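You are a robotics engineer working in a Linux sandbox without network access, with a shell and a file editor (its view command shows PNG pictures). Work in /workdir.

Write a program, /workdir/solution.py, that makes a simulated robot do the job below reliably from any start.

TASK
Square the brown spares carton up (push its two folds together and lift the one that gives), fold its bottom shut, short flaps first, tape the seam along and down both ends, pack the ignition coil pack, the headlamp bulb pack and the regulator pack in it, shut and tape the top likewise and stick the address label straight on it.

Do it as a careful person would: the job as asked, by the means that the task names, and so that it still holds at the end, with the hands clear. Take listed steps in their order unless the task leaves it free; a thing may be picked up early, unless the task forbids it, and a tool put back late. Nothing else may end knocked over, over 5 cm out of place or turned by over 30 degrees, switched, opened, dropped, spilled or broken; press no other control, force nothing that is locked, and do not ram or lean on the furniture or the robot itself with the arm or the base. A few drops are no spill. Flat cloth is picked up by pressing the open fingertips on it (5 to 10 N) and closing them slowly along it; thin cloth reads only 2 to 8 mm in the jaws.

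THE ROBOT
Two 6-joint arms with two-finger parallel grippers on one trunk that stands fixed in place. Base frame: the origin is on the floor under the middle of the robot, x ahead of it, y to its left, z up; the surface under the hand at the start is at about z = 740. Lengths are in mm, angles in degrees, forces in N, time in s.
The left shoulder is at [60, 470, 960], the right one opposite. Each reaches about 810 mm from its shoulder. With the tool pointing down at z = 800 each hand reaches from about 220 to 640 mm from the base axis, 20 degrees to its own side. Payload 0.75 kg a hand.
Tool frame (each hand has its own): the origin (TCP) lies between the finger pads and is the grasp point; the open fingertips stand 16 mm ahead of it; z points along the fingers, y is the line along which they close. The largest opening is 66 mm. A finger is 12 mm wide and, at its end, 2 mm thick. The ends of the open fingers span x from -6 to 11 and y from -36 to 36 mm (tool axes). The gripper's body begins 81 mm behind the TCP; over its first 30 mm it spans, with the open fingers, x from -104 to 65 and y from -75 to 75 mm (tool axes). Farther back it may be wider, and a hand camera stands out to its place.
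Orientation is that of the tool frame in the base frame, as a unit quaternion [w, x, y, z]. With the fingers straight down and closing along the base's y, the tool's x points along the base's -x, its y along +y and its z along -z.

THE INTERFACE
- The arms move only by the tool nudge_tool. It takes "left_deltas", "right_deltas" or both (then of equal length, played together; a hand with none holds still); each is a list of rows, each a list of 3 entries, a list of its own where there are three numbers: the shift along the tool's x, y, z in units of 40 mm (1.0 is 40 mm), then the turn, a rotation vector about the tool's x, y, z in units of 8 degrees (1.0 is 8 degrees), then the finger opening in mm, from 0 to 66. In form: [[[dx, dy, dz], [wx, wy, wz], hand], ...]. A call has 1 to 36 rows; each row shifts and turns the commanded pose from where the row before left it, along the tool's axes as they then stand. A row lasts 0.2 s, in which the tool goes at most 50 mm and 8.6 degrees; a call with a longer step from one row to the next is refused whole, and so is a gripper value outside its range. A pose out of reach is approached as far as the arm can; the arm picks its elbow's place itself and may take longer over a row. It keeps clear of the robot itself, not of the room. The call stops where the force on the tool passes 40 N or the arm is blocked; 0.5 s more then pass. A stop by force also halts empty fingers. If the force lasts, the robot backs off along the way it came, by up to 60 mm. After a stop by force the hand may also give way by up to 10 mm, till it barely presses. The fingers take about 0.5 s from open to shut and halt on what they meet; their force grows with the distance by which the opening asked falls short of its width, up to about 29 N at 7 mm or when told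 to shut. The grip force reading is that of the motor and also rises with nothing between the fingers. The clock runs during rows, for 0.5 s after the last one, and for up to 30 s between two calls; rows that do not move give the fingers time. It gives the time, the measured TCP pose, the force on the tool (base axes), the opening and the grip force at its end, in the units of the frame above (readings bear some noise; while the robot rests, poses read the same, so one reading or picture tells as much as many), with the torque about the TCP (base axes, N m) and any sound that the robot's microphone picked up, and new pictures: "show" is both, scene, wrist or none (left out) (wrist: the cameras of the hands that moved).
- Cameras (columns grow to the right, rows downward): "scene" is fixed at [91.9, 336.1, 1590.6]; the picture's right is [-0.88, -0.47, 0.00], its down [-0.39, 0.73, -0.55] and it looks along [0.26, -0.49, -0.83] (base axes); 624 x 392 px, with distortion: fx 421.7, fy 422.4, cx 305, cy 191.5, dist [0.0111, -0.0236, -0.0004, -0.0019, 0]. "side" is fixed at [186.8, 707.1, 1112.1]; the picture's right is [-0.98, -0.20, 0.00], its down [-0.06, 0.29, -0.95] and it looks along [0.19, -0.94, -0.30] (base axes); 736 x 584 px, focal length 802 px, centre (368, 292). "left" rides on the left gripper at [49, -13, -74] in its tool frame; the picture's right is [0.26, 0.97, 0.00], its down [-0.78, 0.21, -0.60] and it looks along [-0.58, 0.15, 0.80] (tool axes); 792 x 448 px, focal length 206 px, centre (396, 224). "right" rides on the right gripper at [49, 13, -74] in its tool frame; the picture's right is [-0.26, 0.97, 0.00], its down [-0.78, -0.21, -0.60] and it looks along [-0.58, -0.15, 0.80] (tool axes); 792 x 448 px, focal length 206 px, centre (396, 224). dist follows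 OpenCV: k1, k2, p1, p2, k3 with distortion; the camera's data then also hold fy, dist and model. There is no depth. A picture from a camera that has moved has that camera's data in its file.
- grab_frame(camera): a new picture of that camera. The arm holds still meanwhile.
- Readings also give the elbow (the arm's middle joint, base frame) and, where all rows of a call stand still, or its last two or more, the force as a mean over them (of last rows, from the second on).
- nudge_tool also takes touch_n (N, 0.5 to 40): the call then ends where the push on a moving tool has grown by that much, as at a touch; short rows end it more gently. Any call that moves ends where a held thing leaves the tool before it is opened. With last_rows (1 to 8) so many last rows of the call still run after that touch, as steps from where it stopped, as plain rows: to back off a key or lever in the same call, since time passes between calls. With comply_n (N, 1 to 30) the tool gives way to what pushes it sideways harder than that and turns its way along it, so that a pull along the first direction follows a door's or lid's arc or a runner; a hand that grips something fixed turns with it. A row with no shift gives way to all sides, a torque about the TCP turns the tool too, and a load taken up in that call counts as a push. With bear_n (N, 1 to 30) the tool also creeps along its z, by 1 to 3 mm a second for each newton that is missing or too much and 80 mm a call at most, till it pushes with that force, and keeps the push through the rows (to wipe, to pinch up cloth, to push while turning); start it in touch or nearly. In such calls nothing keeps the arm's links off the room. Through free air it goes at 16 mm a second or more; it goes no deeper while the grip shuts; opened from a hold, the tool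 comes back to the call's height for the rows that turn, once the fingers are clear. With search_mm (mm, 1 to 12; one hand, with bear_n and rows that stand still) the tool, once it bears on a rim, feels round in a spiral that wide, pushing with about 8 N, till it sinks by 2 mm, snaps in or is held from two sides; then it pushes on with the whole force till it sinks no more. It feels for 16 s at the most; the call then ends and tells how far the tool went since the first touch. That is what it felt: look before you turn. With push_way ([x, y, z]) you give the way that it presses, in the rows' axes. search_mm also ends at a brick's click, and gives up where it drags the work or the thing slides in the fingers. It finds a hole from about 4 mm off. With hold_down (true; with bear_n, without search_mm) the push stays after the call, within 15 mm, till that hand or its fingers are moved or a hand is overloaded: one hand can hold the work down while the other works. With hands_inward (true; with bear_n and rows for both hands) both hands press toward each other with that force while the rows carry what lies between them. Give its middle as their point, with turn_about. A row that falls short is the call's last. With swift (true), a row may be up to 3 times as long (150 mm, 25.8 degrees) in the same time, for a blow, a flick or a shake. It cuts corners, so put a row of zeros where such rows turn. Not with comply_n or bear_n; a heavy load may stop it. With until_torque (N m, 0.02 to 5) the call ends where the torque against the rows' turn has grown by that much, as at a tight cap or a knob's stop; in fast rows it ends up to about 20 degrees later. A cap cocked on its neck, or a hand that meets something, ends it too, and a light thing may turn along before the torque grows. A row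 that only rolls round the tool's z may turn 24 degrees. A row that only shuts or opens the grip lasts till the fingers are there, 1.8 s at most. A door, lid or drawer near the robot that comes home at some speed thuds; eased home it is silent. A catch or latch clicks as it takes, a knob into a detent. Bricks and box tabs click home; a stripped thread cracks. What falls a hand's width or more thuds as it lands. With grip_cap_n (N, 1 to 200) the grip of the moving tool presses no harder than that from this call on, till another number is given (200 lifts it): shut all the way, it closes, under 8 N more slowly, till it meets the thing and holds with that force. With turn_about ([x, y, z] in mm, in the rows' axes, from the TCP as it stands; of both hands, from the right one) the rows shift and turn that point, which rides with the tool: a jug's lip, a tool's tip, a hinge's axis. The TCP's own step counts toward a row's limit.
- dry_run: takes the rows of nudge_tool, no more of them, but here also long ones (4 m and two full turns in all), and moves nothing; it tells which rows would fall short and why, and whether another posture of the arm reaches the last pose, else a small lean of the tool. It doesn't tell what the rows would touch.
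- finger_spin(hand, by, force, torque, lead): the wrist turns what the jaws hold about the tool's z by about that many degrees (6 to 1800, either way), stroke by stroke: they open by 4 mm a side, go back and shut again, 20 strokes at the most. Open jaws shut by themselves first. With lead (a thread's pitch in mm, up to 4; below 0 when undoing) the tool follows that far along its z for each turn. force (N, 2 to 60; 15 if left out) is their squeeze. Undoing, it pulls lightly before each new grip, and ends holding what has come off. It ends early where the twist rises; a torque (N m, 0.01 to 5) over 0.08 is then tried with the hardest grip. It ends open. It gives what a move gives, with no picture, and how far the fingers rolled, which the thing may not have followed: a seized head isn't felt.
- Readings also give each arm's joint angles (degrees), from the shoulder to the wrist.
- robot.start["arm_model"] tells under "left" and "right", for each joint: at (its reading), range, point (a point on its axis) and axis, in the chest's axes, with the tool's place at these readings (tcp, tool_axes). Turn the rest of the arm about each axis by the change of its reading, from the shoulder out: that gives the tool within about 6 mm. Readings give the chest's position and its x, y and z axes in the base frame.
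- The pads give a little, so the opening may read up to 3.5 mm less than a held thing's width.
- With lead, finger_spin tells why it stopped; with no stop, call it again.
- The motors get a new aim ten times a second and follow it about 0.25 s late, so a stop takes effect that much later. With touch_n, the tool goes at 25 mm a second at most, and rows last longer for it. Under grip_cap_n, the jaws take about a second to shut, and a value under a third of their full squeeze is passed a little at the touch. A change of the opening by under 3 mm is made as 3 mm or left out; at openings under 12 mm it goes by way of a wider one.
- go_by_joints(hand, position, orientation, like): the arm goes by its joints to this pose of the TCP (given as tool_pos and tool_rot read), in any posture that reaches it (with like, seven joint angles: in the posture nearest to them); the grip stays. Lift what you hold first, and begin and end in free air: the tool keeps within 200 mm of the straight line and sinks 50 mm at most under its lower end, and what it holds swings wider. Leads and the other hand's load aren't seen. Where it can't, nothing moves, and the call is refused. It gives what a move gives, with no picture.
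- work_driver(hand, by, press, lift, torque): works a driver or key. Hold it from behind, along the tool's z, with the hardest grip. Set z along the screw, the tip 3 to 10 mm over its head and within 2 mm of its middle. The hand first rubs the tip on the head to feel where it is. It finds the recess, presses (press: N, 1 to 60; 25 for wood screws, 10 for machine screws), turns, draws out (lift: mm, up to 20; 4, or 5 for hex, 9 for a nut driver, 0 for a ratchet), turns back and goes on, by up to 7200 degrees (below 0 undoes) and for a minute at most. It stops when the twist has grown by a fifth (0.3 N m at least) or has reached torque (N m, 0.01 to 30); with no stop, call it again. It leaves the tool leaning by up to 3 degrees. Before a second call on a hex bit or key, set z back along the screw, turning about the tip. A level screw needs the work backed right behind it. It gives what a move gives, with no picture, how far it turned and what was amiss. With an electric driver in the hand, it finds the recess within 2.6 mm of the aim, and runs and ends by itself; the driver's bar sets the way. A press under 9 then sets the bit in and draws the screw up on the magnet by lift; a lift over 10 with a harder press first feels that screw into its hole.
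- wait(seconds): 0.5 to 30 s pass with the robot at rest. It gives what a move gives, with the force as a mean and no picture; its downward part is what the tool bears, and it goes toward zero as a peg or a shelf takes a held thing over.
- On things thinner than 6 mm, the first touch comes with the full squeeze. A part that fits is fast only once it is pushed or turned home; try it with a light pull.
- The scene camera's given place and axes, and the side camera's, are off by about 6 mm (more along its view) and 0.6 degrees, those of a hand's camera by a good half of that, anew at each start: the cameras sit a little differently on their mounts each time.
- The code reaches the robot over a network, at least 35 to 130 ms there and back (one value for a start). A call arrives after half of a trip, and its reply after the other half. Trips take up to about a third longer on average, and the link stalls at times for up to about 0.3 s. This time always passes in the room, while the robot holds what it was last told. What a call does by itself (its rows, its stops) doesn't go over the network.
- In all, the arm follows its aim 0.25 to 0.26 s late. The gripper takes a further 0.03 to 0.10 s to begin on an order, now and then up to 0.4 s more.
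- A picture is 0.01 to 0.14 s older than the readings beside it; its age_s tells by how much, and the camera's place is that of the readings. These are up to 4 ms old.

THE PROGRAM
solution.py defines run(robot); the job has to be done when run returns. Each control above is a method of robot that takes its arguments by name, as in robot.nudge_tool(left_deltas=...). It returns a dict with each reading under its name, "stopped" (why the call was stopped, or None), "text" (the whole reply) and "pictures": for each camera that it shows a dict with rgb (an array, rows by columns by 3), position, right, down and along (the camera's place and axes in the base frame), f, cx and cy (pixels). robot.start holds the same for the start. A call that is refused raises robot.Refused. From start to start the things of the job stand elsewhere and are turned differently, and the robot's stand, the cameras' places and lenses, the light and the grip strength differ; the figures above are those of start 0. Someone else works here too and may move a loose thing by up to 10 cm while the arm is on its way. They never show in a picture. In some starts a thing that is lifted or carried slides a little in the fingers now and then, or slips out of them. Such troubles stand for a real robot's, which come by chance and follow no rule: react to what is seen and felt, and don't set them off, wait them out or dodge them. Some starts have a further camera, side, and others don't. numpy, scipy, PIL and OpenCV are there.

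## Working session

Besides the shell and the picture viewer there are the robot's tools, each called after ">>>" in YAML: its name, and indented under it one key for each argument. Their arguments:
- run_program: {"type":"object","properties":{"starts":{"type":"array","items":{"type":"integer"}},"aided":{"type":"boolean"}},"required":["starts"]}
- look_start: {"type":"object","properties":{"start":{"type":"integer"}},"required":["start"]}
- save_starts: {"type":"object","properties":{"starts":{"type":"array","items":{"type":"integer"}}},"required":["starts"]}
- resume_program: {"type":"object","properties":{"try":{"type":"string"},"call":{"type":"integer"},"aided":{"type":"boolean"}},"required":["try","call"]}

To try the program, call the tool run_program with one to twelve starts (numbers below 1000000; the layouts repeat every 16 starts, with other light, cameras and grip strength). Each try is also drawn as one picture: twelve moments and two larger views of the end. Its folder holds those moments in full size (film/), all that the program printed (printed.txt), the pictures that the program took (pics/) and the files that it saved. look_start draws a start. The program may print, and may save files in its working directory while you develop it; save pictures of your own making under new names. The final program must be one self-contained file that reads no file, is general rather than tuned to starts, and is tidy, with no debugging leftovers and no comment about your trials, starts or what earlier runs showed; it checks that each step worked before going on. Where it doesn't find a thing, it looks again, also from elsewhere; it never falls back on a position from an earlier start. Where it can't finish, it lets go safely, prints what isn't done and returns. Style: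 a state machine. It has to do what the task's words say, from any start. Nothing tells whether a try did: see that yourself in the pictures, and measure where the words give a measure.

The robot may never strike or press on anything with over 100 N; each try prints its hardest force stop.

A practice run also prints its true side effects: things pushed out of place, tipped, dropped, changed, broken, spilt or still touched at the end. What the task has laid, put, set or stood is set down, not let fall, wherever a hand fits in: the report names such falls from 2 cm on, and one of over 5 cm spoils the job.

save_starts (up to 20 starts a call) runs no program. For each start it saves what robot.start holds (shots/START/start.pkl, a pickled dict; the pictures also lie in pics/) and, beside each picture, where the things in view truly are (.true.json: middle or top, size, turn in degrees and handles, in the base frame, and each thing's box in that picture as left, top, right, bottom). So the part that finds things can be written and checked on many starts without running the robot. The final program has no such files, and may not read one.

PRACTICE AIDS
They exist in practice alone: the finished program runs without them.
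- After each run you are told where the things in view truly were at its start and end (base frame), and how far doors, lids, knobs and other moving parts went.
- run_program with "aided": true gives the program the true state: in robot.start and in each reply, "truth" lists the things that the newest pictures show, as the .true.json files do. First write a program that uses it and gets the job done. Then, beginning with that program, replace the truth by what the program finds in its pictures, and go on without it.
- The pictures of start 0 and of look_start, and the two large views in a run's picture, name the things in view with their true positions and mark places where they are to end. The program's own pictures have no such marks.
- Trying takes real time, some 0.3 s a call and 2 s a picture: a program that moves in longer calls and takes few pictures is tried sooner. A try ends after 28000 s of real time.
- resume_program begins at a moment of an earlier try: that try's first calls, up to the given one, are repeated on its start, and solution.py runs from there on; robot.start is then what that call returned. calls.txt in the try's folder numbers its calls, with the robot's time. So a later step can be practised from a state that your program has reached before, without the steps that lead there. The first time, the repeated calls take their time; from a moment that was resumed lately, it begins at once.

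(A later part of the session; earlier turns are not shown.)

```bash
cd /workdir; ls; wc -l src/*.py
```

```text
__pycache__
b.sh
cal.pkl
cal.py
ch.py
chk.py
crop.py
d1.py
d2.py
dev.py
exp
f1.py
fitK.py
fitf.py
fitf2.py
fitk.py
fix0.pkl
fix10.pkl
fix5.pkl
hull.py
hull2.py
k1.py
k2.py
k3.py
k4.py
k5.py
k6.py
last.sh
lay.pkl
lay.py
lay2.py
mk.sh
mock.py
mont.py
o1.py
o10.py
o11.py
o12.py
o2.py
o3.py
o4.py
o5.py
o6.py
o7.py
o8.py
o9.py
ov.py
pdev.py
pics
pj.py
pv.py
runs
shots
solution.py
src
start0
t1.py
t10.py
t11.py
t12.py
t2.py
t3.py
t4.py
t5.py
t6.py
t7.py
t8.py
t9.py
tools_show.py
top.py
two.py
up.py
v
  116 src/arms.py
  133 src/arms0.py
   36 src/base0.py
   67 src/dev.py
    3 src/devlog.py
   23 src/head.py
   60 src/j1.py
  101 src/j2.py
   86 src/j3.py
   78 src/j4.py
   39 src/j5.py
   10 src/j9.py
   38 src/kin.py
  248 src/see.py
 1038 total
```

```bash
cd /workdir; cat src/head.py src/kin.py src/arms.py
```

```text
import numpy as np, cv2, copy, time, os, pickle
from scipy.spatial.transform import Rotation as Rot
from scipy.optimize import least_squares
np.set_printoptions(precision=1, suppress=True, linewidth=160)
X,Y,Z=np.eye(3); O=np.zeros(3)
def q2R(q): return Rot.from_quat([q[1],q[2],q[3],q[0]]).as_matrix()
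def R2q(R):
    q=Rot.from_matrix(R).as_quat(); return [q[3],q[0],q[1],q[2]]
def unit(v): v=np.asarray(v,float); return v/np.linalg.norm(v)
def V(*a): return np.array(a,float)
norm=np.linalg.norm
def capped(v,most): return v*min(1,most/(norm(v)+1e-9))
def frame(z,x):
    z=unit(z); x=np.asarray(x,float); x=unit(x-z*(x@z)); return np.column_stack([x,np.cross(z,x),z])
def rv(v): return Rot.from_rotvec(np.radians(v)).as_matrix()
def logR(R): return Rot.from_matrix(R).as_rotvec(degrees=True)
CAMP={'left':np.array([49,-13,-74.]),'right':np.array([49,13,-74.])}
CAMA={'left':np.array([[0.26,0.97,0],[-0.78,0.21,-0.6],[-0.58,0.15,0.8]]).T,'right':np.array([[-0.26,0.97,0],[-0.78,-0.21,-0.6],[-0.58,-0.15,0.8]]).T}
def look(h,campos,target,imgdown,up=25):
    z=unit(np.array(target,float)-campos); d=np.array(imgdown,float); d=unit(d-z*(d@z)); x=np.cross(d,z)
    a=np.radians(up); z2=z*np.cos(a)+d*np.sin(a); d2=np.cross(z2,x)
    U,_,W=np.linalg.svd(CAMA[h]); R=np.column_stack([x,d2,z2])@(U@W).T
    return np.array(campos,float)-R@CAMP[h],R
SIDE={'left':1,'right':-1}
def rx(a): c,s=np.cos(a),np.sin(a); return np.array([[1,0,0],[0,c,-s],[0,s,c]])
def ry(a): c,s=np.cos(a),np.sin(a); return np.array([[c,0,s],[0,1,0],[-s,0,c]])
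def rz(a): c,s=np.cos(a),np.sin(a); return np.array([[c,-s,0],[s,c,0],[0,0,1]])
def heading(deg): return rz(np.radians(deg))@X
def shoulder(h): return V(60,470*SIDE[h],960)
L1,L2,L3,A0=305.94,300.0,199.8,np.arctan2(60,300)
LO=np.array([-175,-104,2,-175,-105,-175.]);HI=np.array([175,70,178,175,126,175.])
def fk(h,q,full=False):
    s=-SIDE[h]; q=np.radians(q)
    S=np.array([60,470*SIDE[h],960.])
    R1=rz(s*q[0]); E=S+R1@ry(q[1]+A0)@[0,0,L1]
    R3=R1@ry(q[1]+q[2]); W=E+R3@[0,0,L2]
    R=R3@rz(s*q[3])@ry(q[4])@rz(s*q[5])
    p=W+R[:,2]*L3
    return (p,R,E,W) if full else (p,R)
def ik(h,p,R,flip=False):
    s=-SIDE[h]; S=np.array([60,470*SIDE[h],960.])
    W=np.asarray(p,float)-R[:,2]*L3-S
    az=np.arctan2(W[1],W[0]); r=np.hypot(W[0],W[1]); d=np.hypot(r,W[2])
    c=(d*d-L1*L1-L2*L2)/(2*L1*L2)
    if abs(c)>1: return None
    b=np.arccos(c); up=np.arctan2(r,W[2])-np.arctan2(L2*np.sin(b),L1+L2*c)
    q2=up-A0; q3=b+A0
    M=(rz(az)@ry(q2+q3)).T@R
    q5=np.arccos(np.clip(M[2,2],-1,1)); q4=np.arctan2(M[1,2],M[0,2]); q6=np.arctan2(M[2,1],-M[2,0])
    if flip: q5,q4,q6=-q5,q4-np.pi*np.sign(q4),q6-np.pi*np.sign(q6)
    return np.degrees([s*az,q2,q3,s*q4,q5,s*q6])
def margin(q): return -99 if q is None else float(min((q-LO).min(),(HI-q).min()))
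def ikn(h,p,R,near):
    a,b=ik(h,p,R),ik(h,p,R,True)
    if a is None: return None
    return min((a,b),key=lambda q:np.abs(q-near).sum())
def jac(h,q):
    p,R=fk(h,q); cols=[]
    for d in np.eye(6)*.01:
        a,B=fk(h,q+d); cols.append(np.r_[(a-p)/1000/np.radians(.01),logR(B@R.T)/.01])
    return np.array(cols).T

class Trouble(Exception):
    """A step did not go as planned."""
class Dropped(Trouble):
    """A held thing left the fingers."""
STIFF=V(105,265,220,45,45,12)
PLAY=V(.33,.55,.5,.3,.2,.35); SAG=V(0,.15,.15,0,0,0)
BODY=[(x,y,z) for y in range(-75,76,25) for x,z in((-19,-81),(19,-81),(-30,-108),(30,-108))]+[(x,y,z) for y in(-24,0,24) for x,z in(
      (56,-68),(63,-80),(-104,-105),(-85,-98),(-66,-108),(-106,-128),(34,-160),(-34,-160),(35,-230),(-35,-230))]
FINGER=np.array([(2+side*wide,thick,z) for side in(-1,0,1) for wide,thick,z in((8,2,16),(14,12,-5),(21,21,-25),(27,25,-40),(26,25,-53),(25,25,-67))])
def hull(p,R,gap=66):
    """Points on the outside of a hand."""
    finger=FINGER+Y*gap/2; return p+np.vstack([BODY,finger,finger*[1,-1,1]])@R.T
def clearance(shape,poses):
    """Least distance between the hand, at any of the waypoints, and the shape."""
    return shape.distance(np.vstack([hull(*w[:3]) for w in poses]))
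def lowest(p,R): return hull(p,R)[:,2].min()
def tilted(d,tilt,roll=180):
    """Tool axes that point down, tilted toward d; at roll 180 the camera is underneath."""
    t=np.radians(tilt); return frame(unit(d)*np.sin(t)-Z*np.cos(t),unit(d)*np.cos(t)+Z*np.sin(t))@rz(np.radians(roll))
def tip(p,R): return p-R[:,2]*16,R
def blend(A,B,k): return A@rv(logR(A.T@B)*k)
def slack(hand,poses,flip=False):
    """Least room to a joint limit along a list of poses, in degrees; below zero if out of reach."""
    q=ik(hand,*poses[0][:2],flip); least=margin(q)
    for w in poses[1:]:
        if q is None: break
        n=ikn(hand,*w[:2],q); least=min(least,margin(n) if n is None or np.abs(n-q).max()<70 else -50); q=n
    return least
class Arms:
    """Moves both arms along waypoints (place, axes, opening, push), making up for joint zeros, friction and softness."""
    def __init__(s,robot,rig):
        s.robot,s.rig,s.now=robot,rig,robot.start
        s.gap={h:66 for h in SIDE}; s.load={h:(0,O) for h in SIDE}; s.below={h:O[None] for h in SIDE}; s.cmd,s.goal,s.way,s.push,s.trust={},{},{},{},{}
        s.reset()
    def reset(s):
        for h in SIDE: s.cmd[h],s.goal[h],s.way[h],s.push[h],s.trust[h]=s.reading(h),s.pose(h),np.zeros(6),np.zeros(6),1.
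    def reading(s,h): return V(*s.now[h+'_tool_pos']),q2R(s.now[h+'_tool_rot'])
    def raw(s,h):
        q=np.delete(s.now[h+'_joint angles'],2); n=ikn(h,*s.reading(h),q); return q if n is None else n
    def joints(s,h): return s.raw(h)+s.rig.zeros(h)[:6]
    def pose(s,h): return fk(h,s.joints(h))
    def error(s,h): return s.pose(h)[0]-s.goal[h][0]
    def opening(s,h): return s.now[h+'_finger_gap']
    def carry(s,h,weight=0,outline=O[None]):
        """Note what the hand holds: its weight and points on its outside, in the tool frame."""
        s.load[h]=weight,outline.mean(0); s.below[h]=outline
    def bend(s,h,q,push):
        weight,at=s.load[h]; total=push+np.r_[Z*weight,np.cross(fk(h,q)[1]@at/1000,Z*weight)]
        return np.degrees(jac(h,q).T@total/STIFF) if total.any() else 0
    def felt(s,h):
        """The force that the hand exerts, from how far its joints trail their command."""
        q=s.raw(h); aim=ikn(h,*s.cmd[h],q)
        if aim is None: return O
        return np.linalg.lstsq(jac(h,q)[:3].T/STIFF[:,None],np.radians(aim+SAG-PLAY*s.way[h]-q-s.bend(h,q,np.zeros(6))),rcond=None)[0]
    def commands(s,h,path):
        q=s.joints(h); way=s.way[h]; out=[]
        for w in path:
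            n=ikn(h,w[0],w[1],q)
            if margin(n)<0: raise Trouble(f'the {h} hand cannot reach {np.round(w[0])}')
            way=np.clip(way+(n-q)/.15,-1,1); q=n; push=np.r_[w[3],O][:6] if len(w)>3 else s.push[h]
            out.append(fk(h,q-s.rig.zeros(h)[:6]+PLAY*way-SAG+s.bend(h,q,push))+(w[2] if len(w)>2 else None,way,push))
        return out
    def send(s,**rows):
        s.now=s.robot.nudge_tool(**rows); why=s.now['stopped']
        if why:
            if 'left the tool' in why:
                for h in SIDE:
                    if h+'_deltas' in rows: s.cmd[h],s.goal[h],s.way[h],s.push[h]=s.reading(h),s.pose(h),np.zeros(6),np.zeros(6)
                raise Dropped(why)
            s.reset(); raise Trouble(why)
    def play(s,paths,free=SIDE):
        """Run dense paths together; hands named in free touch nothing, so what error they end with is corrected."""
        n=max(map(len,paths.values())); paths={h:v+[v[-1]]*(n-len(v)) for h,v in paths.items()}
        aims={h:s.commands(h,v) for h,v in paths.items()}
        for i in range(0,n,36):
            rows={}
            for h,v in aims.items():
                p,R=s.cmd[h]; rows[h+'_deltas']=[]
                for w in v[i:i+36]:
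                    if w[2] is not None: s.gap[h]=w[2]
                    d=capped(R.T@(w[0]-p),49); r=capped(logR(R.T@w[1]),8.5)
                    rows[h+'_deltas'].append([(d/40).tolist(),(r/8).tolist(),float(s.gap[h])]); p,R=p+R@d,R@rv(r)
                s.cmd[h],s.way[h],s.push[h],s.goal[h]=(p,R),w[3],w[4],paths[h][min(i+35,n-1)][:2]
            s.send(**rows)
        for h in paths:
            if h in free:
                p,R=s.pose(h); g=s.trust[h]; s.trust[h]=max(.35,g*.6)
                s.cmd[h]=(s.cmd[h][0]+g*capped(p-s.goal[h][0],12),rv(g*capped(logR(R@s.goal[h][1].T),3))@s.cmd[h][1])
    def line(s,h,points,step=30,turn=6,start=None):
        """Dense straight path through waypoints; an entry left out or None stays as it is."""
        p0,R0=start or s.goal[h]; f0=s.push[h]; out=[]
        for w in points:
            p1,R1,gap,f1=(tuple(w)+(None,)*3)[:4]
            p1=p0 if p1 is None else p1; R1=R0 if R1 is None else R1; f1=f0 if f1 is None else np.r_[f1,np.zeros(6-len(f1))]
            r=logR(R0.T@R1); n=max(1,int(np.ceil(max(norm(p1-p0)/step,norm(r)/turn,norm(f1-f0)/1.5))))
            out+=[(p0+(p1-p0)*i/n,R0@rv(r*i/n),gap,f0+(f1-f0)*i/n) for i in range(1,n+1)]; p0,R0,f0=p1,R1,f1
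        return out
    def arc(s,h,p,R,flip=False,start=None):
        """Path on which every joint turns evenly."""
        q0=ikn(h,*(start or s.goal[h]),s.joints(h)); q1=ik(h,p,R,flip)
        if q0 is None or margin(q1)<0: raise Trouble(f'the {h} hand cannot reach {np.round(p)}')
        n=max(2,int(np.abs(q1-q0).max()/10))
        while True:
            w=[fk(h,q0+(q1-q0)*i/n) for i in range(n+1)]
            if all(norm(a[0]-b[0])<38 and norm(logR(a[1].T@b[1]))<7 for a,b in zip(w,w[1:])): return w[1:]
            n+=1+n//8
    def over(s,h,p,R,floor,gap=None,flip=False):
        """Path to a pose that keeps the whole hand above the height floor on the way."""
        up=lambda p,R:(p+Z*max(0,floor-min(lowest(p,R),(p+s.below[h]@R.T)[:,2].min())),R); first=up(*s.goal[h])
        return s.line(h,[first+(None,O)]+[up(*w)+(gap,) for w in s.arc(h,*up(p,R),flip,first)]+[(p,R,gap)],40,7.5)
    def path(s,h,points,step=30,turn=6,free=SIDE): s.play({h:s.line(h,points,step,turn)},free)
    def both(s,left,right,step=30,turn=6,free=SIDE): s.play({'left':s.line('left',left,step,turn),'right':s.line('right',right,step,turn)},free)
    def shift(s,h,d,step=30,free=SIDE): s.path(h,[(s.goal[h][0]+d,)],step,free=free)
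    def grip(s,h,gap,cap=None,rows=1):
        s.gap[h]=gap; s.send(**{h+'_deltas':[[[0,0,0],[0,0,0],float(gap)]]*rows},**({'grip_cap_n':cap} if cap else {}))
```

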